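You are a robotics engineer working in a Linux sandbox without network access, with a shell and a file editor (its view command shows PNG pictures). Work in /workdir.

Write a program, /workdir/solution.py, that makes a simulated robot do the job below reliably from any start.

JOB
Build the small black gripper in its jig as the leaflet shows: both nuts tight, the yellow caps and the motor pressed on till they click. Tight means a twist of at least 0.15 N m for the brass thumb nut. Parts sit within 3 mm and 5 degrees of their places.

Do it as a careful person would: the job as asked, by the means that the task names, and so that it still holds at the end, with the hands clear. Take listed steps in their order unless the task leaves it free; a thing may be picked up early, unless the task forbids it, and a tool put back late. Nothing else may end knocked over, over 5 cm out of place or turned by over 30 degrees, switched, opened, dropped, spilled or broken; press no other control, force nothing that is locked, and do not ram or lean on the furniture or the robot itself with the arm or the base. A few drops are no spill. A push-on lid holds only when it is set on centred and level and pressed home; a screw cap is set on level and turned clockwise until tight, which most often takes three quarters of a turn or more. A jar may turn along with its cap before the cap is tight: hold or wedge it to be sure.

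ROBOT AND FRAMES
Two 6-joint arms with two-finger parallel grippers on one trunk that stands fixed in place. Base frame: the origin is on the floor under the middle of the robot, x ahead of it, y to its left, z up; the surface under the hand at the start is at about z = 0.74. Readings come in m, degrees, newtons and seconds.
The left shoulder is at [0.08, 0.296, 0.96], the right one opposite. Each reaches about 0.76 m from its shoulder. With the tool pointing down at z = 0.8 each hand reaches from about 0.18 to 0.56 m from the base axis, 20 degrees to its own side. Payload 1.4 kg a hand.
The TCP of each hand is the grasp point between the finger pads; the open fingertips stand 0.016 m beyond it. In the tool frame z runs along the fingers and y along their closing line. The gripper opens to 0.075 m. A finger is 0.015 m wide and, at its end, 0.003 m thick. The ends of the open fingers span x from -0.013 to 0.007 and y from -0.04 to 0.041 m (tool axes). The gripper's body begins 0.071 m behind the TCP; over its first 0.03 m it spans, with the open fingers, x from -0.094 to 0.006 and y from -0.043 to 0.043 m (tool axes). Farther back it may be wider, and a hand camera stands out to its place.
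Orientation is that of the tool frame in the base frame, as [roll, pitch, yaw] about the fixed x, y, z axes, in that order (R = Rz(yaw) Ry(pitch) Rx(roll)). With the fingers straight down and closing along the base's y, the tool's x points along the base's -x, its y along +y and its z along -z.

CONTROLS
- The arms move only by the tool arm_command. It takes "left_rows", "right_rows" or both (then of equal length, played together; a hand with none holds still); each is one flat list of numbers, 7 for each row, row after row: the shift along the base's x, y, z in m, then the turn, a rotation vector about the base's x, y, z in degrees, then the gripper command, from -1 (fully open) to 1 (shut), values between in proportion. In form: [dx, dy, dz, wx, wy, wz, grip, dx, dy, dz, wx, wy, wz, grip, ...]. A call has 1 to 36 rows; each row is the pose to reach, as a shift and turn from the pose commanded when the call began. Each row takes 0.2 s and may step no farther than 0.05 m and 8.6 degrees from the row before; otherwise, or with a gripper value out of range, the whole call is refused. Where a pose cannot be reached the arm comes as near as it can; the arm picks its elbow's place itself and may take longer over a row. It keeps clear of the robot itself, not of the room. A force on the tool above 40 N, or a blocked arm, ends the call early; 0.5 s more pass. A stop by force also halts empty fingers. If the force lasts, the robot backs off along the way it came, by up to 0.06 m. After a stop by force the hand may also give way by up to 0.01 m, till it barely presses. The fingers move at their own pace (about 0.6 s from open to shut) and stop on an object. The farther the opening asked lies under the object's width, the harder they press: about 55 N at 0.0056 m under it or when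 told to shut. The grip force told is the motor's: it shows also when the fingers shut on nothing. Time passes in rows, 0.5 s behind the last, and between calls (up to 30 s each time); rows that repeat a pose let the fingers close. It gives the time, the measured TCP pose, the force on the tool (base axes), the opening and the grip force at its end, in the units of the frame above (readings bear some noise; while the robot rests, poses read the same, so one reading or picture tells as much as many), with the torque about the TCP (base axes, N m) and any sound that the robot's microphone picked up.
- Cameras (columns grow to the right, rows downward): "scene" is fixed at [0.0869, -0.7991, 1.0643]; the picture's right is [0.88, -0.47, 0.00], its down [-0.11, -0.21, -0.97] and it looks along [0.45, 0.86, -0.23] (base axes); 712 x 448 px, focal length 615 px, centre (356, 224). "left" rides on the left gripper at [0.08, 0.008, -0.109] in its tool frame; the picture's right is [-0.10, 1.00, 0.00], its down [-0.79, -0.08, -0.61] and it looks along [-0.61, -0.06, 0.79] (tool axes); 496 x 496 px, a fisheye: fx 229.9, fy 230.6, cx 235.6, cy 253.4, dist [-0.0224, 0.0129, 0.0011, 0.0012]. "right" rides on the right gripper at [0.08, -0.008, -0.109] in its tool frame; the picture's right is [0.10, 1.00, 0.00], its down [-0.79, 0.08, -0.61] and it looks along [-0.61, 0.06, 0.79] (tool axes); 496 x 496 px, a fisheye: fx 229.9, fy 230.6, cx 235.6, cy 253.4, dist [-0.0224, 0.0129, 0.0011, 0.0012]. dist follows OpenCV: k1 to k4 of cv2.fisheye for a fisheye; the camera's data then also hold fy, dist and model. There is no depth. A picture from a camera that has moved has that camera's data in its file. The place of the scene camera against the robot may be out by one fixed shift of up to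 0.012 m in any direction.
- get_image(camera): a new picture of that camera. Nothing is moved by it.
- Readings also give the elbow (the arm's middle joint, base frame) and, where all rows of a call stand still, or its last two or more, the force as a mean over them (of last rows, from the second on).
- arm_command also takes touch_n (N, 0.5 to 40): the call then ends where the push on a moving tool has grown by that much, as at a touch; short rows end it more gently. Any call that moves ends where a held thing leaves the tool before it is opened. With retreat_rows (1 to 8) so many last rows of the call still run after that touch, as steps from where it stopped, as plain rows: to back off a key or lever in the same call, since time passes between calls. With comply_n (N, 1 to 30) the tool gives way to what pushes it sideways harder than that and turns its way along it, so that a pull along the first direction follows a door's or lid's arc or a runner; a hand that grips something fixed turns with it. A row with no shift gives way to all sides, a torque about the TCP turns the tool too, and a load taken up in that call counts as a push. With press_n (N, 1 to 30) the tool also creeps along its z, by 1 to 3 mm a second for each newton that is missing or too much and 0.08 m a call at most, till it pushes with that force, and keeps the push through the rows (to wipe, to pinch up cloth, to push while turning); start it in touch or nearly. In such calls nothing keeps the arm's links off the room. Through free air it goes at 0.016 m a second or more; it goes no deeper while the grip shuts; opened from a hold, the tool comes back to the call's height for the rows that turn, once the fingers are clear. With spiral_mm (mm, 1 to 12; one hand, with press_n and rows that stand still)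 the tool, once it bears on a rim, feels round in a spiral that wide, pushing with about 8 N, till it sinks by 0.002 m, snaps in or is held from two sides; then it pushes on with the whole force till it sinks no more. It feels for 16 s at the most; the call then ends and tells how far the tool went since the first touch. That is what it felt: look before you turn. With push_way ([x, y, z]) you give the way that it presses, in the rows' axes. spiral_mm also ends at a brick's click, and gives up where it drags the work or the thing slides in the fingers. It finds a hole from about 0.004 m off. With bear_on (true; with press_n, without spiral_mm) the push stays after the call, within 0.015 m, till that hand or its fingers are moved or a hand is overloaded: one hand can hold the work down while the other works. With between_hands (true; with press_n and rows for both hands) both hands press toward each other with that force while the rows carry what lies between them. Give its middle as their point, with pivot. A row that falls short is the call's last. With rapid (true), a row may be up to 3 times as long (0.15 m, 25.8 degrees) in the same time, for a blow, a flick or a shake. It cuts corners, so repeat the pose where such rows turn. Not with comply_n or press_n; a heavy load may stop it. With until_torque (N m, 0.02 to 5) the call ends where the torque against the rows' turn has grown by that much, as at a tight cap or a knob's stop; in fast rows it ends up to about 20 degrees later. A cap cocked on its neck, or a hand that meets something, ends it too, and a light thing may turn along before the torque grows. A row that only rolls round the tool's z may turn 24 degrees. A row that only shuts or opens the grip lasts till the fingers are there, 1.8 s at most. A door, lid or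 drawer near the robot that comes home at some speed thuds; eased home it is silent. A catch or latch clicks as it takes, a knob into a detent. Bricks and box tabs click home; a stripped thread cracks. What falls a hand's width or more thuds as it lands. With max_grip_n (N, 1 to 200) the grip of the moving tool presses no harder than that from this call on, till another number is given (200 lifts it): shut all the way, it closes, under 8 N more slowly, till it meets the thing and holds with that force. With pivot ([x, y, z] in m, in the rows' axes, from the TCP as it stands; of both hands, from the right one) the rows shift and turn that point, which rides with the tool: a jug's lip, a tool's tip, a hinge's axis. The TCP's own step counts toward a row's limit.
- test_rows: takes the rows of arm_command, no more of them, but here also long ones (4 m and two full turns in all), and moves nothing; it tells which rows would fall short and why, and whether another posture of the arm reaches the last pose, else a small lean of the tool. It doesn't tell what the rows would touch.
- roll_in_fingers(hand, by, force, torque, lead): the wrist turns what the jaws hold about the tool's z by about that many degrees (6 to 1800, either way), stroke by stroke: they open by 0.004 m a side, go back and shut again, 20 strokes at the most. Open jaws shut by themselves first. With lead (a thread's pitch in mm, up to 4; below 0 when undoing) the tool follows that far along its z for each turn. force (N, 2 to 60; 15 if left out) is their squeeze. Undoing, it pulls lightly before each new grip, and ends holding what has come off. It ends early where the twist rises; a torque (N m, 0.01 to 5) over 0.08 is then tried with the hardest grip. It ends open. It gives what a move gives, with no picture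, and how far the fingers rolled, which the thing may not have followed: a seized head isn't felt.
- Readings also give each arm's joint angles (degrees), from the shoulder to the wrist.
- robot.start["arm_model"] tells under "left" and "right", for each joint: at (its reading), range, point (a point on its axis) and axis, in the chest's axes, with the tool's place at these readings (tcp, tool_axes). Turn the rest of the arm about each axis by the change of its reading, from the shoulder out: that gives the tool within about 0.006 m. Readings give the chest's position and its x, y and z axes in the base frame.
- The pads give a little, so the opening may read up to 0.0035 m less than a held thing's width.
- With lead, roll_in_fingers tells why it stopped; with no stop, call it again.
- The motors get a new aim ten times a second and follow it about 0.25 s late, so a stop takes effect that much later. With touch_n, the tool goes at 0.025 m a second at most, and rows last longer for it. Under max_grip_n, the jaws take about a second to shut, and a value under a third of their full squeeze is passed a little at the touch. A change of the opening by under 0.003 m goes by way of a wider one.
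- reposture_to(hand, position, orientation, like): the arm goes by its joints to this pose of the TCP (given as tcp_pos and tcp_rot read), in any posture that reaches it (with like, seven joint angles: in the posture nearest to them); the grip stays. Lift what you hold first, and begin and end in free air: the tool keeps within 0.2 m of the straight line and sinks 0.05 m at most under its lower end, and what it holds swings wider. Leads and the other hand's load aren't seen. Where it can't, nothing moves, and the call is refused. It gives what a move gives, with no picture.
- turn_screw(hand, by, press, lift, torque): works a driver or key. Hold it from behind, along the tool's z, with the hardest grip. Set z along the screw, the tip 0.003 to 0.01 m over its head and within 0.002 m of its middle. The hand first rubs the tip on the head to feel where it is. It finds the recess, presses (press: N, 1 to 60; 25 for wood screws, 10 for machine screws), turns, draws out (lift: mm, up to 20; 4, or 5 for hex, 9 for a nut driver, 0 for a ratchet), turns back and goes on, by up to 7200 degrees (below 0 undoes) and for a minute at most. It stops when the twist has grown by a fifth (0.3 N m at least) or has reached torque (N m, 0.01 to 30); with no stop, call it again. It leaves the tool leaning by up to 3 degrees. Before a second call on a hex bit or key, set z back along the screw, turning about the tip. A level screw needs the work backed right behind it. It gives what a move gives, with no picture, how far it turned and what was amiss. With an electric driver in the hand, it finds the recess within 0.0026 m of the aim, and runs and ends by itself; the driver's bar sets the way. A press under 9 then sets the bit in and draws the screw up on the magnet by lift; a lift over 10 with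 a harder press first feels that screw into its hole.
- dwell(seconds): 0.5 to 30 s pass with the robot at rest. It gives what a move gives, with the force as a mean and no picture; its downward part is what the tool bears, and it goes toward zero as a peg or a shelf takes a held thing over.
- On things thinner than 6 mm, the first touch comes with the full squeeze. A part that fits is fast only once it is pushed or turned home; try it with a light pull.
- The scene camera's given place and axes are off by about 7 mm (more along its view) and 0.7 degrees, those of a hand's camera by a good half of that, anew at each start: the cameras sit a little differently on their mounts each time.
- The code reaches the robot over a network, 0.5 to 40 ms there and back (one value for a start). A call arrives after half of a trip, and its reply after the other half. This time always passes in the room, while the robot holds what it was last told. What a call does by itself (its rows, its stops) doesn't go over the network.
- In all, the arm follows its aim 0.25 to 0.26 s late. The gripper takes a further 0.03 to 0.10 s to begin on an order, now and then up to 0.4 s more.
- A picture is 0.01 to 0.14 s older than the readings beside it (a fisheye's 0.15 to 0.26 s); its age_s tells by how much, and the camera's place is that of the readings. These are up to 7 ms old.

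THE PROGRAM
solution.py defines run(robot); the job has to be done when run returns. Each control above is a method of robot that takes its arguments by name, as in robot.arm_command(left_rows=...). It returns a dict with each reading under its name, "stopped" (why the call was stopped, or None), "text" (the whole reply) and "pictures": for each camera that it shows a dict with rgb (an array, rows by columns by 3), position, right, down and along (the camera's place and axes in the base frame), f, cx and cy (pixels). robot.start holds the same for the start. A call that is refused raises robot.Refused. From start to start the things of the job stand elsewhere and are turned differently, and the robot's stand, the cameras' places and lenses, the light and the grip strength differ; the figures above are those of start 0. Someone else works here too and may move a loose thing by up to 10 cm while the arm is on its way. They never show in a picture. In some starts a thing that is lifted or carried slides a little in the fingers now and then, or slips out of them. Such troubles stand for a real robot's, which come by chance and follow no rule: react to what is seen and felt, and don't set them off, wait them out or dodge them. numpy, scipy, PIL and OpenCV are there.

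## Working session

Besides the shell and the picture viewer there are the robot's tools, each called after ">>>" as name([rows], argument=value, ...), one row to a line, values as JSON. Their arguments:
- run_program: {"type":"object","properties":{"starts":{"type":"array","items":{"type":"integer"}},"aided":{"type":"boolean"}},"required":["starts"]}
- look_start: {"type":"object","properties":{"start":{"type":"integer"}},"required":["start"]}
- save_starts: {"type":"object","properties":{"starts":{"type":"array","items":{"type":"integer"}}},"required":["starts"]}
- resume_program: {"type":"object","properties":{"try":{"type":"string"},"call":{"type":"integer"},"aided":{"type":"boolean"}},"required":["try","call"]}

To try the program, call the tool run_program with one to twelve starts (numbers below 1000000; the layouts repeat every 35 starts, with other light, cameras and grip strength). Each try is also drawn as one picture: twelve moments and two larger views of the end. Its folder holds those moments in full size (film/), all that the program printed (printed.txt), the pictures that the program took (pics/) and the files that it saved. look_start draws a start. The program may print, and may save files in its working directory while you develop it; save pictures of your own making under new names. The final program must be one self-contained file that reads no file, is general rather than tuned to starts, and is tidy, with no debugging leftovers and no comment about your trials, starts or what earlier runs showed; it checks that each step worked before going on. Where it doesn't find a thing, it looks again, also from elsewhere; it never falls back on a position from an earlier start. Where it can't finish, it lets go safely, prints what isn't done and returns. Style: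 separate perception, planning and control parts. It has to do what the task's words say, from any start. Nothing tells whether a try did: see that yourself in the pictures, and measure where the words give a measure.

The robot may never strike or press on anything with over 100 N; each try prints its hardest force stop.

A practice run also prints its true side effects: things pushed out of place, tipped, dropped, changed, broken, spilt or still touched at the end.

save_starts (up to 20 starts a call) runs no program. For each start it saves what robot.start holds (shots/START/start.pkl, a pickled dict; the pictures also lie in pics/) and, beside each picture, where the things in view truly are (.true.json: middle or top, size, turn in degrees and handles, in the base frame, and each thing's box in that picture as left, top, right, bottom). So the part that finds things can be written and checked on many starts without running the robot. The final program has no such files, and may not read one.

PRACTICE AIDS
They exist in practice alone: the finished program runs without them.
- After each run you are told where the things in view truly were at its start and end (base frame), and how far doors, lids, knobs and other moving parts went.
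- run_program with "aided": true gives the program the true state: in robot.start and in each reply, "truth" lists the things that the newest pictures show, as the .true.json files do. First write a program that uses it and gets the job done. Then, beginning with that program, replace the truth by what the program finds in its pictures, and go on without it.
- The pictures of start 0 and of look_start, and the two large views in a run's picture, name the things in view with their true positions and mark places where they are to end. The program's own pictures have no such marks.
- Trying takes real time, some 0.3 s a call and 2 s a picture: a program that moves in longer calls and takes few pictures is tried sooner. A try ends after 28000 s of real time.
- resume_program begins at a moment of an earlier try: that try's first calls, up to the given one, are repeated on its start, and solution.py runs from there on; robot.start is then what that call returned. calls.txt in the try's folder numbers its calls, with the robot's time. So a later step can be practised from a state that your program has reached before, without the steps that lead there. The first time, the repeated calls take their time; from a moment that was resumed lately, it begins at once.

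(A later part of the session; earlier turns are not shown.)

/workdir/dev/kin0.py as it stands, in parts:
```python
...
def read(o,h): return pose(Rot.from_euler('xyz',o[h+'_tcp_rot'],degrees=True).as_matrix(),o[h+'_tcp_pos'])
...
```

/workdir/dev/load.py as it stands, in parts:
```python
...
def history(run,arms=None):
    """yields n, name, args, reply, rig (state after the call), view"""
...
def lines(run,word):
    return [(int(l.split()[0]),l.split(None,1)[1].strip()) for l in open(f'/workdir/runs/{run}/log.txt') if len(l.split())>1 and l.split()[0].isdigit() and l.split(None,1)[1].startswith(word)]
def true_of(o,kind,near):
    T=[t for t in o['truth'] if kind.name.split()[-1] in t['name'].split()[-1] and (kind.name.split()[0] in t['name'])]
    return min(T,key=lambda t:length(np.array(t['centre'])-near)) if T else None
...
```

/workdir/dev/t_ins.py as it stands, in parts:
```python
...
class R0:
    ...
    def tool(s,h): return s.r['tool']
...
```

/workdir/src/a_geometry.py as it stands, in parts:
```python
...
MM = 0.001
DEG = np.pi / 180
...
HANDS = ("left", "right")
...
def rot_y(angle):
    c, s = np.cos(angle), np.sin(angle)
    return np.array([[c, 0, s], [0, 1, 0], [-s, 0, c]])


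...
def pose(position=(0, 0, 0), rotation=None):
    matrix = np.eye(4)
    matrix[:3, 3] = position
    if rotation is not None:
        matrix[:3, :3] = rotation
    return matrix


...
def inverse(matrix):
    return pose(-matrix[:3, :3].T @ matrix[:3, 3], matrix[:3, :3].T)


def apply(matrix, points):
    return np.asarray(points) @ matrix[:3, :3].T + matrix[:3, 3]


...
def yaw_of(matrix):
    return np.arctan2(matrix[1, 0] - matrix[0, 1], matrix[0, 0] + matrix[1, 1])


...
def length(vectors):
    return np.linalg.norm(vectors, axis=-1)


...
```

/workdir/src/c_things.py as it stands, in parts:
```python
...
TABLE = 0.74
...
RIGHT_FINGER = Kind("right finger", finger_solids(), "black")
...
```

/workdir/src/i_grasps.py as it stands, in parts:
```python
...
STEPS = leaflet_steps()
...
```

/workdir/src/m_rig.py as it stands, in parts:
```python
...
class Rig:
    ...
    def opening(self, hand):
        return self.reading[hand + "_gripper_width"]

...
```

```bash
cd /workdir && cat > dev/slides.py <<'E'
exec(open('/workdir/dev/load.py').read())
import os,re
np.set_printoptions(precision=1)
tot=0
for run in [os.path.basename(d) for a in sys.argv[1:] for d in sorted(glob.glob(f'/workdir/runs/{a}*'))]:
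    sh=dict(lines(run,'shut'));heads=lines(run,'==');stop={**dict(lines(run,'stir')),**dict(lines(run,'set'))};cur=None
    for n,name,k,o,rig,v in history(run):
        if n in sh and v is not None:
            m=re.match(r'== (.*) (left|right) ([\d.]+) (-?[\d.]+) (\w+)',[l for m,l in heads if m<n][-1]);kind=STEPS[m[1]].kind;h=m[2];cur=[];tot+=1;n0=n
        if cur is not None:
            t=true_of(o,kind,rig.tool(h)[:3,3]);lost='left the tool' in o.get('text','')
            if t and n not in stop and not lost: cur.append((n,apply(inverse(rig.tool(h)),t['centre'])/MM,t.get('tilt',0),(t['centre']-rig.tool(h)[:3,3])[2]/MM))
            if lost: print(run,n,m[1],'LOST after',n-n0,'tip z',round((rig.tool(h)[2,3]-TABLE)/MM),t and (t.get('tilt'),(t['centre']-rig.tool(h)[:3,3])/MM),m[4])
            if n in stop or lost:
                for a,b in zip(cur,cur[1:]):
                    if abs(a[3]-b[3])>3 or abs(a[2]-b[2])>4 or (b[0]-n0==1 and length(a[1]-b[1])>3): print(run,b[0],m[1],m[3],m[4],'+%d'%(b[0]-n0),b[1]-a[1],'dz %.1f'%(b[3]-a[3]),'tilt',a[2],b[2])
                cur=None
print(tot)
E
python dev/slides.py 024 > /tmp/o1 & python dev/slides.py 026; wait; cat /tmp/o1
```

```text
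026_start73 444 right idler cap 13.60 17.00 +1 [12.7 -0.1 48. ] dz -49.5 tilt 0 0
026_start73 445 right idler cap 13.60 17.00 +2 [ -15.4 -312.2   42.8] dz -37.3 tilt 0 0
026_start73 446 right idler cap 13.60 17.00 +3 [ -9.5  -1.8 -28. ] dz 29.3 tilt 0 0
026_start73 448 right idler cap 13.60 17.00 +5 [-1.7  3.3 -7.4] dz 8.2 tilt 0 0
026_start73 450 right idler cap 13.60 17.00 +7 [-2.5 -3.  -4.1] dz 3.4 tilt 0 0
026_start73 569 left nut 23.50 17.00 +1 [11.7 -0.5 44.8] dz -49.0 tilt 0 0
026_start73 570 left nut 23.50 17.00 +2 [ 190.2 -339.7  -16.6] dz -39.9 tilt 0 0
026_start73 571 left nut 23.50 17.00 +3 [ -7.4  -1.9 -26.1] dz 28.0 tilt 0 0
026_start73 573 left nut 23.50 17.00 +5 [ 0.8  1.1 -5.6] dz 10.0 tilt 0 0
026_start74 430 right gear cap 13.60 24.00 +1 [20.1 -0.3 46.4] dz -50.3 tilt 0 0
026_start74 431 right gear cap 13.60 24.00 +2 [ -12.3 -199.8   47.5] dz -38.3 tilt 0 0
026_start74 432 right gear cap 13.60 24.00 +3 [-13.9  -2.4 -26.7] dz 29.8 tilt 0 0
026_start74 434 right gear cap 13.60 24.00 +5 [-1.6 -1.3 -6.3] dz 6.3 tilt 0 0
026_start74 436 right gear cap 13.60 24.00 +7 [-0.8  0.1 -3.7] dz 3.9 tilt 0 0
026_start74 559 left nut 23.50 10.00 +2 [-6.5 -0.9  7.8] dz -6.5 tilt 0 2
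026_start74 788 right nut 23.50 17.00 +1 [14.3 -0.  46.5] dz -48.8 tilt 0 0
026_start74 789 right nut 23.50 17.00 +2 [-92.3 -79.7  66.2] dz -36.1 tilt 0 0
026_start74 790 right nut 23.50 17.00 +3 [ -5.4  -2.2 -20.5] dz 21.6 tilt 0 0
026_start74 792 right nut 23.50 17.00 +5 [-2.9 -2.3 -8.4] dz 9.3 tilt 0 0
026_start74 794 right nut 23.50 17.00 +7 [-1.3  0.7 -4.7] dz 4.6 tilt 0 0
026_start75 482 left idler cap 13.60 24.00 +1 [21.  -0.1 47.1] dz -51.8 tilt 0 0
026_start75 483 left idler cap 13.60 24.00 +2 [ 7.8 12.8 34.4] dz -34.8 tilt 0 0
026_start75 484 left idler cap 13.60 24.00 +3 [-15.9   0.1 -22.9] dz 27.8 tilt 0 0
026_start75 486 left idler cap 13.60 24.00 +5 [ -7.3  -2.  -17. ] dz 10.9 tilt 0 0
026_start75 683 cover LOST after 1 tip z 64 (0, array([ 14.4,  23.2, -60.8])) 17.00
026_start75 864 right nut 23.50 24.00 +1 [15.2 -0.2 45.7] dz -47.7 tilt 0 0
026_start75 865 right nut 23.50 24.00 +2 [ -10.  -347.    50.3] dz -40.6 tilt 0 0
026_start75 866 right nut 23.50 24.00 +3 [-12.5  -0.5 -25.8] dz 28.3 tilt 0 0
026_start75 868 right nut 23.50 24.00 +5 [-3.6 -1.5 -7. ] dz 8.5 tilt 0 0
026_start75 870 right nut 23.50 24.00 +7 [-2.7 -1.1 -3.4] dz 4.2 tilt 0 0
026_start76 774 right nut 23.50 24.00 +4 [50.5 82.7  7.9] dz -28.0 tilt 0 0
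026_start76 775 right nut 23.50 24.00 +5 [ -2.2  -1.2 -10.1] dz 8.9 tilt 0 0
026_start76 777 right nut 23.50 24.00 +7 [-3.   1.3 -4.5] dz 5.5 tilt 0 0
026_start79 99 left gear link LOST after 2 tip z 69 (0, array([-12.2,   0.8, -57.5])) 24.00
026_start79 98 left gear link 13.00 24.00 +1 [13.2 -1.5 47.9] dz -49.2 tilt 0 0
026_start79 564 cover LOST after 2 tip z 69 (0, array([ 12.3,   2.1, -65.8])) 17.00
026_start79 563 cover 54.00 17.00 +1 [23.3  1.1 45.9] dz -50.7 tilt 0 0
026_start79 773 right nut 23.50 30.00 +1 [23.6 -0.2 42.7] dz -47.5 tilt 0 0
026_start79 774 right nut 23.50 30.00 +2 [-146.5 -257.4  125.6] dz -38.2 tilt 0 0
026_start79 775 right nut 23.50 30.00 +3 [-12.9   0.6 -18.3] dz 22.2 tilt 0 0
026_start79 777 right nut 23.50 30.00 +5 [-3.6 -2.3 -9.9] dz 9.9 tilt 0 0
026_start79 779 right nut 23.50 30.00 +7 [-2.8  0.3 -5.6] dz 6.3 tilt 0 0
026_start80 518 right gear cap 13.60 35.00 +1 [28.1  0.1 41.5] dz -49.8 tilt 0 0
026_start80 519 right gear cap 13.60 35.00 +2 [-33.3 -71.   60.1] dz -30.5 tilt 0 0
026_start80 520 right gear cap 13.60 35.00 +3 [-12.9  -0.8 -16.3] dz 21.0 tilt 0 0
026_start80 522 right gear cap 13.60 35.00 +5 [-1.3 -0.9 -6.2] dz 6.6 tilt 0 0
026_start80 524 right gear cap 13.60 35.00 +7 [-7.9 -0.9 -6.9] dz 8.6 tilt 0 0
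026_start80 816 right nut 23.50 10.00 +1 [ 8.5 -0.6 49.7] dz -50.4 tilt 0 0
026_start80 817 right nut 23.50 10.00 +2 [  14.2 -386.8   40.2] dz -41.1 tilt 0 0
026_start80 818 right nut 23.50 10.00 +3 [ -5.4  -2.8 -28.1] dz 28.7 tilt 0 0
026_start80 820 right nut 23.50 10.00 +5 [ -2.2   0.6 -10.9] dz 10.9 tilt 0 0
026_start81 488 left nut 23.50 10.00 +1 [ 8.2  1.  48.9] dz -49.7 tilt 0 0
026_start81 489 left nut 23.50 10.00 +2 [225.5  99.9   4.4] dz -41.0 tilt 0 0
026_start81 490 left nut 23.50 10.00 +3 [ -6.2  -2.3 -26.8] dz 27.8 tilt 0 0
026_start81 492 left nut 23.50 10.00 +5 [-0.6  1.  -9.4] dz 9.0 tilt 0 0
026_start81 494 left nut 23.50 10.00 +7 [-0.4  1.2 -5.8] dz 5.4 tilt 0 0
026_start83 439 right gear cap 13.60 24.00 +1 [15.9 -0.5 47.6] dz -50.0 tilt 0 0
026_start83 440 right gear cap 13.60 24.00 +2 [ 197.1 -240.   -45. ] dz -39.6 tilt 0 0
026_start83 441 right gear cap 13.60 24.00 +3 [-13.4  -4.9 -27.4] dz 30.4 tilt 0 0
026_start83 443 right gear cap 13.60 24.00 +5 [-3.1  0.7 -9.3] dz 9.9 tilt 0 0
026_start83 444 right gear cap 13.60 24.00 +6 [ 17.    6.  -23.6] dz 14.0 tilt 0 2
026_start84 345 right idler cap 13.60 17.00 +1 [12.8  0.6 47.9] dz -50.6 tilt 0 0
026_start84 346 right idler cap 13.60 17.00 +2 [  68.7 -157.8   19.4] dz -37.6 tilt 0 0
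026_start84 347 right idler cap 13.60 17.00 +3 [-10.2  -1.2 -28.8] dz 30.1 tilt 0 0
026_start84 349 right idler cap 13.60 17.00 +5 [-1.7 -0.1 -7.3] dz 7.0 tilt 0 0
026_start84 351 right idler cap 13.60 17.00 +7 [-2.   0.5 -7.2] dz 7.4 tilt 0 0
026_start84 491 left nut 23.50 17.00 +1 [15.7  0.8 47.9] dz -50.4 tilt 0 0
026_start84 492 left nut 23.50 17.00 +2 [-114.5 -321.6   73.2] dz -36.9 tilt 0 0
026_start84 493 left nut 23.50 17.00 +3 [ -8.9  -0.9 -22.4] dz 24.1 tilt 0 0
026_start84 495 left nut 23.50 17.00 +5 [ 1.  -0.3 -6. ] dz 10.3 tilt 0 0
026_start84 497 left nut 23.50 17.00 +7 [-1.3 -0.4 -4.7] dz 3.4 tilt 0 0
026_start85 338 left idler cap 13.60 30.00 +1 [25.6 -1.2 46.2] dz -52.3 tilt 0 0
026_start85 339 left idler cap 13.60 30.00 +2 [ 262.8 -187.  -117.2] dz -32.3 tilt 0 0
026_start85 340 left idler cap 13.60 30.00 +3 [-15.   -0.4 -20.5] dz 28.0 tilt 0 0
026_start85 342 left idler cap 13.60 30.00 +5 [ -6.1  -1.9 -13.1] dz 10.5 tilt 0 0
026_start85 586 left nut 23.50 17.00 +1 [14.8 -0.2 47.9] dz -50.4 tilt 0 0
026_start85 587 left nut 23.50 17.00 +2 [231.8  35.  -39.5] dz -31.7 tilt 0 0
026_start85 588 left nut 23.50 17.00 +3 [ -6.2  -3.1 -16.8] dz 19.7 tilt 0 0
026_start85 590 left nut 23.50 17.00 +5 [ -3.    1.8 -13.3] dz 13.7 tilt 0 0
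026_start88 387 right finger 14.80 30.00 +2 [ -9.7 -19.4   4.4] dz 4.9 tilt 0 17
026_start88 388 right finger 14.80 30.00 +3 [ 5.5  0.8 -0.6] dz -5.9 tilt 17 0
026_start88 516 right gear cap 13.60 30.00 +1 [28.6 -1.3 46.9] dz -54.8 tilt 0 0
026_start88 517 right gear cap 13.60 30.00 +2 [-93.  -97.9  83.6] dz -26.5 tilt 0 0
026_start88 518 right gear cap 13.60 30.00 +3 [-10.5  -1.3 -18.5] dz 21.7 tilt 0 0
026_start88 520 right gear cap 13.60 30.00 +5 [-4.7  1.1 -9.3] dz 11.0 tilt 0 0
026_start88 738 right pad 15.00 30.00 +3 [-3.5  2.  -1.6] dz 3.0 tilt 0 0
026_start88 913 left nut 23.50 24.00 +1 [18.1  0.5 45.6] dz -49.0 tilt 0 0
026_start88 914 left nut 23.50 24.00 +2 [ 162.2 -283.4  -30. ] dz -41.2 tilt 0 0
026_start88 915 left nut 23.50 24.00 +3 [-13.4   0.6 -23.4] dz 30.3 tilt 0 0
026_start88 917 left nut 23.50 24.00 +5 [ -5.6  -0.3 -14.4] dz 10.6 tilt 0 0
290
024_start0 378 right idler cap 13.60 17.00 +1 [14.   0.5 50. ] dz -52.0 tilt 0 0
024_start0 379 right idler cap 13.60 17.00 +2 [123.  -16.9  -4.2] dz -32.3 tilt 0 0
024_start0 380 right idler cap 13.60 17.00 +3 [ -8.2   1.1 -22.9] dz 24.5 tilt 0 0
024_start0 382 right idler cap 13.60 17.00 +5 [ -1.7  -0.7 -10.5] dz 10.1 tilt 0 0
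024_start0 384 right idler cap 13.60 17.00 +7 [-1.  -1.4 -5.1] dz 5.2 tilt 0 0
024_start36 369 left gear cap 13.60 17.00 +1 [14.4 -1.1 51.4] dz -53.0 tilt 0 0
024_start36 370 left gear cap 13.60 17.00 +2 [ 156.3 -123.3  -19.8] dz -27.3 tilt 0 0
024_start36 371 left gear cap 13.60 17.00 +3 [ -5.   -2.  -20.6] dz 21.5 tilt 0 0
024_start36 373 left gear cap 13.60 17.00 +5 [ -5.8  -0.2 -10.9] dz 11.5 tilt 0 0
024_start36 375 left gear cap 13.60 17.00 +7 [-1.5  0.2 -5.6] dz 6.0 tilt 0 0
024_start36 676 right nut 23.50 10.00 +1 [ 9.8  0.6 49.2] dz -51.1 tilt 0 0
024_start36 677 right nut 23.50 10.00 +2 [ -19.7 -289.4   38. ] dz -33.7 tilt 0 0
024_start36 678 right nut 23.50 10.00 +3 [ -4.8  -1.6 -20.7] dz 21.7 tilt 0 0
024_start36 680 right nut 23.50 10.00 +5 [  0.2  -1.  -10.5] dz 8.8 tilt 0 0
024_start36 682 right nut 23.50 10.00 +7 [-0.2  0.2 -4.7] dz 5.2 tilt 0 0
024_start37 432 right idler cap 13.60 24.00 +1 [18.8 -0.3 46.9] dz -50.9 tilt 0 0
024_start37 433 right idler cap 13.60 24.00 +2 [217.7 -38.1 -58.7] dz -35.1 tilt 0 0
024_start37 434 right idler cap 13.60 24.00 +3 [-14.1  -1.6 -25.5] dz 29.3 tilt 0 0
024_start37 436 right idler cap 13.60 24.00 +5 [ -0.5   0.3 -10.1] dz 8.6 tilt 0 0
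024_start37 438 right idler cap 13.60 24.00 +7 [-2.6  0.2 -4.7] dz 5.3 tilt 0 0
024_start38 416 right idler cap 13.60 17.00 +1 [14.7  0.2 50.6] dz -51.3 tilt 0 0
024_start38 417 right idler cap 13.60 17.00 +2 [ -17.  -313.5   42.8] dz -36.7 tilt 0 0
024_start38 418 right idler cap 13.60 17.00 +3 [-12.   -0.7 -28.1] dz 30.1 tilt 0 0
024_start38 420 right idler cap 13.60 17.00 +5 [-1.9  0.  -7.9] dz 7.2 tilt 0 0
024_start38 422 right idler cap 13.60 17.00 +7 [-0.3 -0.1 -5. ] dz 5.4 tilt 0 0
024_start42 332 left finger 14.80 24.00 +1 [-0.2 -0.2  3.3] dz -3.0 tilt 0 4
024_start42 437 right idler cap 13.60 17.00 +1 [13.6 -0.2 47.7] dz -50.1 tilt 0 0
024_start42 439 right idler cap 13.60 17.00 +3 [-11.2  -1.9 -27.7] dz 30.0 tilt 0 0
024_start42 441 right idler cap 13.60 17.00 +5 [-2.5 -0.7 -4.4] dz 5.3 tilt 0 0
024_start42 443 right idler cap 13.60 17.00 +7 [-0.1  0.7 -6.1] dz 5.7 tilt 0 0
024_start42 551 cover LOST after 1 tip z 69 (0, array([-13.4, -33. , -65.5])) 10.00
024_start43 54 body LOST after 1 tip z 68 (0, array([ 29.6,   3.6, -50. ])) 10.00
024_start47 429 right idler cap 13.60 30.00 +1 [24.8  0.8 44.2] dz -49.9 tilt 0 0
024_start47 431 right idler cap 13.60 30.00 +3 [-16.   -0.8 -24.7] dz 29.0 tilt 0 0
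024_start47 433 right idler cap 13.60 30.00 +5 [-5.6  0.4 -5.5] dz 6.9 tilt 0 0
024_start47 435 right idler cap 13.60 30.00 +7 [-3.8 -1.  -7.5] dz 8.7 tilt 0 0
024_start47 547 left nut 23.50 10.00 +1 [ 8.3  0.3 48.3] dz -49.1 tilt 0 0
024_start47 548 left nut 23.50 10.00 +2 [-62.4 100.5  50.4] dz -35.9 tilt 0 0
024_start47 549 left nut 23.50 10.00 +3 [ -2.1  -3.6 -20.8] dz 22.6 tilt 0 0
024_start47 551 left nut 23.50 10.00 +5 [-3.2  0.7 -4.4] dz 10.3 tilt 0 0
024_start50 687 right idler cap 13.60 30.00 +1 [24.5  1.7 43.2] dz -49.9 tilt 0 0
024_start50 688 right idler cap 13.60 30.00 +2 [148.8  -5.  -45.2] dz -34.5 tilt 0 0
024_start50 689 right idler cap 13.60 30.00 +3 [-13.8   3.6 -23.8] dz 27.2 tilt 0 0
024_start50 691 right idler cap 13.60 30.00 +5 [-1.7  1.3 -7.3] dz 7.2 tilt 0 0
024_start50 693 right idler cap 13.60 30.00 +7 [-2.2 -0.7 -5.5] dz 6.1 tilt 0 0
024_start50 858 left nut 23.50 17.00 +1 [13.1 -0.8 46.2] dz -48.3 tilt 0 0
024_start50 859 left nut 23.50 17.00 +2 [233.3  33.  -35.9] dz -35.7 tilt 0 0
024_start50 860 left nut 23.50 17.00 +3 [ -5.2  -3.1 -18.2] dz 21.2 tilt 0 0
024_start50 862 left nut 23.50 17.00 +5 [-0.7 -0.6 -7.9] dz 7.7 tilt 0 0
024_start50 864 left nut 23.50 17.00 +7 [ 0.1  0.6 -8.6] dz 7.7 tilt 0 0
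024_start51 1131 right nut 23.50 17.00 +1 [14.9 -0.3 48.6] dz -50.6 tilt 0 0
024_start51 1132 right nut 23.50 17.00 +2 [  61.5 -341.8   25.7] dz -42.1 tilt 0 0
024_start51 1133 right nut 23.50 17.00 +3 [-11.4  -3.  -26.9] dz 28.9 tilt 0 0
024_start51 1135 right nut 23.50 17.00 +5 [ -4.9   2.  -10.9] dz 11.4 tilt 0 0
024_start51 1137 right nut 23.50 17.00 +7 [ 1.2 -1.6 -4.4] dz 3.7 tilt 0 0
024_start52 102 right gear link LOST after 2 tip z 76 (0, array([  6.3, -27.4, -64.4])) 45.00
024_start52 101 right gear link 13.00 45.00 +1 [39.7  0.2 10.3] dz -35.6 tilt 0 15
024_start52 409 right idler cap 13.60 30.00 +1 [22.2  0.1 43.9] dz -49.8 tilt 0 0
024_start52 410 right idler cap 13.60 30.00 +2 [121.3 -35.2 -31.8] dz -33.1 tilt 0 0
024_start52 411 right idler cap 13.60 30.00 +3 [-15.5  -0.6 -23. ] dz 27.3 tilt 0 0
024_start52 413 right idler cap 13.60 30.00 +5 [-2.  -1.2 -6.1] dz 6.5 tilt 0 0
024_start52 415 right idler cap 13.60 30.00 +7 [-3.3  0.1 -4.5] dz 5.2 tilt 0 0
024_start52 567 left nut 23.50 30.00 +1 [20.2 -1.3 43.9] dz -47.8 tilt 0 0
024_start52 568 left nut 23.50 30.00 +2 [  86.  -386.6   -1. ] dz -38.4 tilt 0 0
024_start52 569 left nut 23.50 30.00 +3 [-14.3  -2.9 -25.1] dz 29.3 tilt 0 0
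024_start52 571 left nut 23.50 30.00 +5 [ 1.2  0.3 -6.8] dz 3.6 tilt 0 0
024_start52 573 left nut 23.50 30.00 +7 [-3.5 -1.2 -6.6] dz 6.7 tilt 0 0
024_start54 543 left gear cap 13.60 24.00 +1 [18.7 -0.3 47.2] dz -50.3 tilt 0 0
024_start54 544 left gear cap 13.60 24.00 +2 [  56.3 -282.4   14.6] dz -35.6 tilt 0 0
024_start54 545 left gear cap 13.60 24.00 +3 [-13.1  -2.5 -24.7] dz 27.8 tilt 0 0
024_start54 547 left gear cap 13.60 24.00 +5 [-2.3 -0.7 -7.9] dz 7.7 tilt 0 0
024_start54 549 left gear cap 13.60 24.00 +7 [-2.2 -0.8 -4.9] dz 5.2 tilt 0 0
247
```

```bash
cd /workdir && W=150 dev/lg 026_start88 375 408 | grep -v touch; cat > /tmp/t1.py <<'E'
exec(open('/workdir/dev/load.py').read())
np.set_printoptions(precision=3)
for n,name,k,o,rig,v in history('026_start88'):
    if 384<n<392: t=true_of(o,RIGHT_FINGER,0);print(n,t and(t['centre'],t['yaw'],t['tilt']),rig.tool('right')[:3,3],round(yaw_of(rig.tool('right')@pose(rotation=rot_y(np.pi)))/DEG),rig.opening('right'))
    if n>392:break
E
python /tmp/t1.py
```

```text
375 seated [1.7 -.2 -1.8 .3 .3 -1.3] .48 True TRUE [4.8 6.1 .2 .6 0]
376 SAVED left finger t=627
376 == right finger right 14.80 30.00 False 2.50
379 hover [-2.1 -1.9 -.8 -.3] .52
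383 floor -.36 [-1.1 .8 0 0 -.1 0]
385 shut 14.30 [-.6 0 .1 0 .1 0] [-.1 .3 -.4 .5 -.4 1.8] .41 TRUE [11.9 10.1 1.6 -.1 0]
390 set [.4 1.2 -3.9 .2 -.3 0] 14.10
394 == right finger right 14.80 17.00 True 1.12
396 hover [1.8 -1.4 -.7 -.7] .64
400 floor -.16 [-1.0 -1.0 0 -.1 0 -.1]
402 shut 14.30 [-.1 0 0 0 0 0] [1.6 .5 0 .1 0 -.8] .54 TRUE [4.7 4.2 .7 .4 0]
406 watch [1.7 .6 -.1 .1 .1 -.7] .55 TRUE [5.1 5.9 1.1 -.1 0] seat [-.9 -.2 .6] cam [-.2 -.1 .5]
408 watch [1.8 .8 -.1 .1 .2 -.8] .47 TRUE [5.2 5.3 1.2 .1 0] seat [-.7 -.4 .3] cam [0 -.1 .2]
385 ([0.524, -0.377, 0.753], -12.0, 0) [ 0.515 -0.409  0.756] -85 0.0143
386 ([0.521, -0.377, 0.801], -12.0, 0) [ 0.513 -0.409  0.805] -84 0.0143
387 ([0.377, -0.083, 0.803], 166.0, 17) [ 0.367 -0.063  0.802] 92 0.0141
388 ([0.325, 0.003, 0.799], -150.0, 0) [0.302 0.015 0.804] 137 0.0141
389 ([0.324, 0.004, 0.764], -150.0, 0) [0.3   0.016 0.768] 137 0.0141
390 ([0.323, 0.003, 0.753], -150.0, 0) [0.299 0.016 0.757] 137 0.0141
391 ([0.323, 0.003, 0.753], -150.0, 1) [0.3   0.015 0.758] 137 0.0141
```

```bash
cd /workdir && cat > dev/moves.py <<'E'
exec(open('/workdir/dev/load.py').read())
import os,re
for run in [os.path.basename(d) for a in sys.argv[1:] for d in sorted(glob.glob(f'/workdir/runs/{a}*'))]:
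    heads=lines(run,'==');prev=None;out=[]
    for n,name,k,o,rig,v in history(run):
        T=o.get('truth') or []
        if prev and [t['name'] for t in T]==[t['name'] for t in prev]:
            for a,b in zip(prev,T):
                d=length(np.subtract(a['centre'],b['centre']));dh=min(length(rig.tool(h)[:3,3]-a['centre']) for h in HANDS)
                if d>.008 and a['foot_top_z'][0]<.742 and b['foot_top_z'][0]<.742:
                    h=[(m,l) for m,l in heads if m<n];out.append('%d %s %.0fmm turn %.0f hand %.0f (%s)'%(n,a['name'],d/MM,b['yaw']-a['yaw'],dh/MM,h and '+%d '%(n-h[-1][0])+' '.join(h[-1][1].split()[1:-5])))
        prev=T
    print(run[9:],'; '.join(out[:5]))
E
python dev/moves.py 024 > /tmp/o1 & python dev/moves.py 026 | grep mm; wait; grep mm /tmp/o1
```

```text
76 321 right gripper finger 66mm turn 6 hand 59 (+2 right finger)
78 36 pin cap 492mm turn 2 hand 238 ([])
79 179 idler link 94mm turn -16 hand 56 (+2 left idler link); 563 gripper cover 10mm turn -2 hand 69 (+9 cover)
80 362 left gripper finger 64mm turn 2 hand 63 (+2 left finger)
81 94 brass gear link 82mm turn 13 hand 60 (+2 left gear link)
83 23 pin cap 48mm turn -43 hand 233 ([]); 273 pin cap 48mm turn 43 hand 241 (+10 pinion); 277 pin cap 48mm turn -43 hand 233 (+14 pinion); 407 pin cap 48mm turn -43 hand 73 (+3 right idler cap)
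88 18 pin cap 349mm turn 40 hand 373 ([]); 21 pin cap 349mm turn -40 hand 223 ([]); 23 pin cap 349mm turn 40 hand 235 ([]); 27 pin cap 349mm turn -40 hand 223 ([]); 29 pin cap 349mm turn 40 hand 235 ([])
37 495 finger pad 89mm turn -28 hand 67 (+2 right pad); 497 finger pad 11mm turn -12 hand 269 (+4 right pad)
38 48 pin cap 429mm turn 182 hand 311 (+3 body); 72 pin cap 429mm turn -182 hand 377 (+2 left gear link); 82 pin cap 429mm turn 182 hand 311 (+12 left gear link); 142 idler link 51mm turn 23 hand 61 (+2 left idler link)
39 112 steel gear link 83mm turn 7 hand 58 (+2 right gear link); 168 pin cap 135mm turn -45 hand 419 (+8 left idler link); 206 pin cap 135mm turn 45 hand 274 (+3 right idler link); 265 pin cap 135mm turn -45 hand 171 (+15 pinion); 321 pin cap 135mm turn 45 hand 287 (+71 pinion)
42 176 idler link 78mm turn -12 hand 71 (+2 right idler link)
43 207 gear sensor 74mm turn 12 hand 65 (+1 sensor)
50 2 pin cap 483mm turn 90 hand 563 ([]); 3 pin cap 483mm turn -90 hand 255 ([]); 8 pin cap 483mm turn 90 hand 482 ([]); 12 pin cap 483mm turn -90 hand 249 ([]); 220 pin cap 483mm turn -90 hand 119 (+12 sensor)
51 227 drive pinion 85mm turn -15 hand 67 (+2 pinion); 229 drive pinion 9mm turn 4 hand 219 (+4 pinion)
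52 40 pin cap 303mm turn -201 hand 139 ([]); 101 steel gear link 28mm turn -348 hand 54 (+10 right gear link)
```

```bash
cd /workdir && cat > /tmp/t1.py <<'E'
import glob,re,numpy as np
R=[]
for d in sorted(glob.glob('runs/02[46]_*')):
    for l in open(d+'/log.txt'):
        m=re.match(r'\s*\d+ == (.*) (left|right) ([\d.]+) (-?[\d.]+) (\w+)',l)
        if m: h=m
        if ' hover ' in l:
            v=np.array(re.findall(r'\[([^\]]*)\]',l)[0].split(),float);R.append((np.hypot(*v[:2]),float(l.split()[-1]),d[5:],l.split()[0],h[1],h[4],v.tolist()))
print(np.percentile([r[0] for r in R],[50,90,99]),np.percentile([r[1] for r in R],[2,3,5,10,50]))
for r in R:
    if (r[0]>8 or float(r[5])>=50 or r[1]<.43) and r[1]>.2: print(*r[1:])
E
python /tmp/t1.py
```

```text
[1.43178211 3.48625191 6.9560502 ] [0.3212 0.4023 0.45   0.49   0.64  ]
0.39 024_start36 227 pinion 0.00 [-0.0, -1.8, -0.9, -0.8]
0.35 024_start36 283 left finger 17.00 [2.2, -2.5, -0.1, -2.6]
0.39 024_start36 289 left finger 17.00 [-2.5, -0.7, -0.6, 0.4]
0.4 024_start38 237 pinion 10.00 [-0.0, -0.1, -0.4, 2.2]
0.42 024_start38 297 left finger 17.00 [-0.6, -3.1, -0.5, -0.4]
0.39 024_start39 252 pinion 10.00 [-3.2, -0.2, -0.4, 1.2]
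0.42 024_start42 257 pinion 10.00 [1.2, 0.2, -0.3, 0.1]
0.42 024_start43 237 pinion 10.00 [-1.2, 0.7, -0.3, 0.1]
0.62 024_start50 72 left gear link 50.00 [0.2, 0.9, 0.1, 0.4]
0.41 024_start50 237 pinion 17.00 [-0.0, 0.2, -0.2, -0.5]
0.37 024_start51 234 pinion 17.00 [-3.3, -4.7, 0.2, 0.5]
0.62 024_start51 574 right pad 50.00 [3.0, 1.6, -1.1, 0.2]
0.69 024_start51 694 cover 50.00 [-2.0, -0.4, -0.9, 0.3]
0.69 024_start52 511 right pad 40.00 [-0.6, -9.6, -0.7, -0.2]
0.41 026_start74 256 pinion 10.00 [-1.2, 0.3, 0.3, 0.3]
0.75 026_start76 177 right idler link 50.00 [-1.8, -1.6, -0.3, -0.5]
0.62 026_start76 510 left pad 50.00 [1.1, -1.2, -0.6, -0.6]
0.42 026_start80 369 left finger 30.00 [-0.0, 5.9, 0.4, -1.4]
0.58 026_start85 75 left gear link 50.00 [0.7, 0.8, -0.1, -0.0]
0.58 026_start85 726 right nut 50.00 [-0.7, -0.5, -1.5, -0.0]
```

```bash
cd /workdir && cat > dev/nuts.py <<'E'
import glob,re,sys,numpy as np
for d in sorted(sum([glob.glob(f'/workdir/runs/{a}*') for a in sys.argv[1:]],[])):
    out=[]
    for l in open(d+'/log.txt'):
        w=l.split()
        if w[1:2]==['stroke']: S=[];hd=w[2][0]+w[3][:-3]+'/'+w[4]
        if w[1:2]==['turn']: S.append([int(x) for x in l.split('[')[0].split()[2:-1]])
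        if w[1:3]==['NOTE','tight']: out.append('%s free %d..%d last %s %s'%(hd,min(sum(S[:-2],[0])),max(sum(S[:-2],[0])),S[-2:][0][-2:],S[-1][-4:]))
    print(d.split('start')[1],' | '.join(out))
E
python dev/nuts.py 026
```

```text
73 l10/182 free -2..11 last [32, 28] [17, 41] | r10/182 free -2..9 last [5, 7] [5, 10, 16, 45]
74 l10/182 free -1..11 last [2, -1] [19, 30, 38, 51] | l10/182 free 0..12 last [0, 5] [17, 37, 31, 50]
75 l10/182 free -3..14 last [4, 9] [6, 19, 32, 50] | l24/154 free 0..14 last [9, 28] [15, 59]
76 r45/133 free -1..13 last [9, 31] [18, 47] | r24/154 free -2..12 last [8, 23] [23, 31, 40]
78 
79 r17/154 free 0..12 last [7, 9] [50] | r10/182 free -2..15 last [8, 20] [45]
80 l24/147 free -1..12 last [5, 1] [9, 16, 37, 42] | r10/182 free -5..14 last [5, 5] [20, 28, 37, 44]
81 l10/182 free -2..12 last [5, 8] [28, 34, 30, 52] | r10/182 free 0..14 last [2, 4] [10, 21, 31, 54]
83 
84 l10/182 free 0..9 last [32, 36] [70] | r10/182 free -7..12 last [9, 4] [11, 7, 22, 40]
85 l24/161 free -5..9 last [3, 8] [27, 19, 30, 40] | r10/175 free 0..12 last [5, 11] [15, 25, 33, 44]
88 l10/182 free -3..12 last [18, 36] [49] | l10/182 free -4..10 last [3, 7] [11, 24, 27, 43]
```

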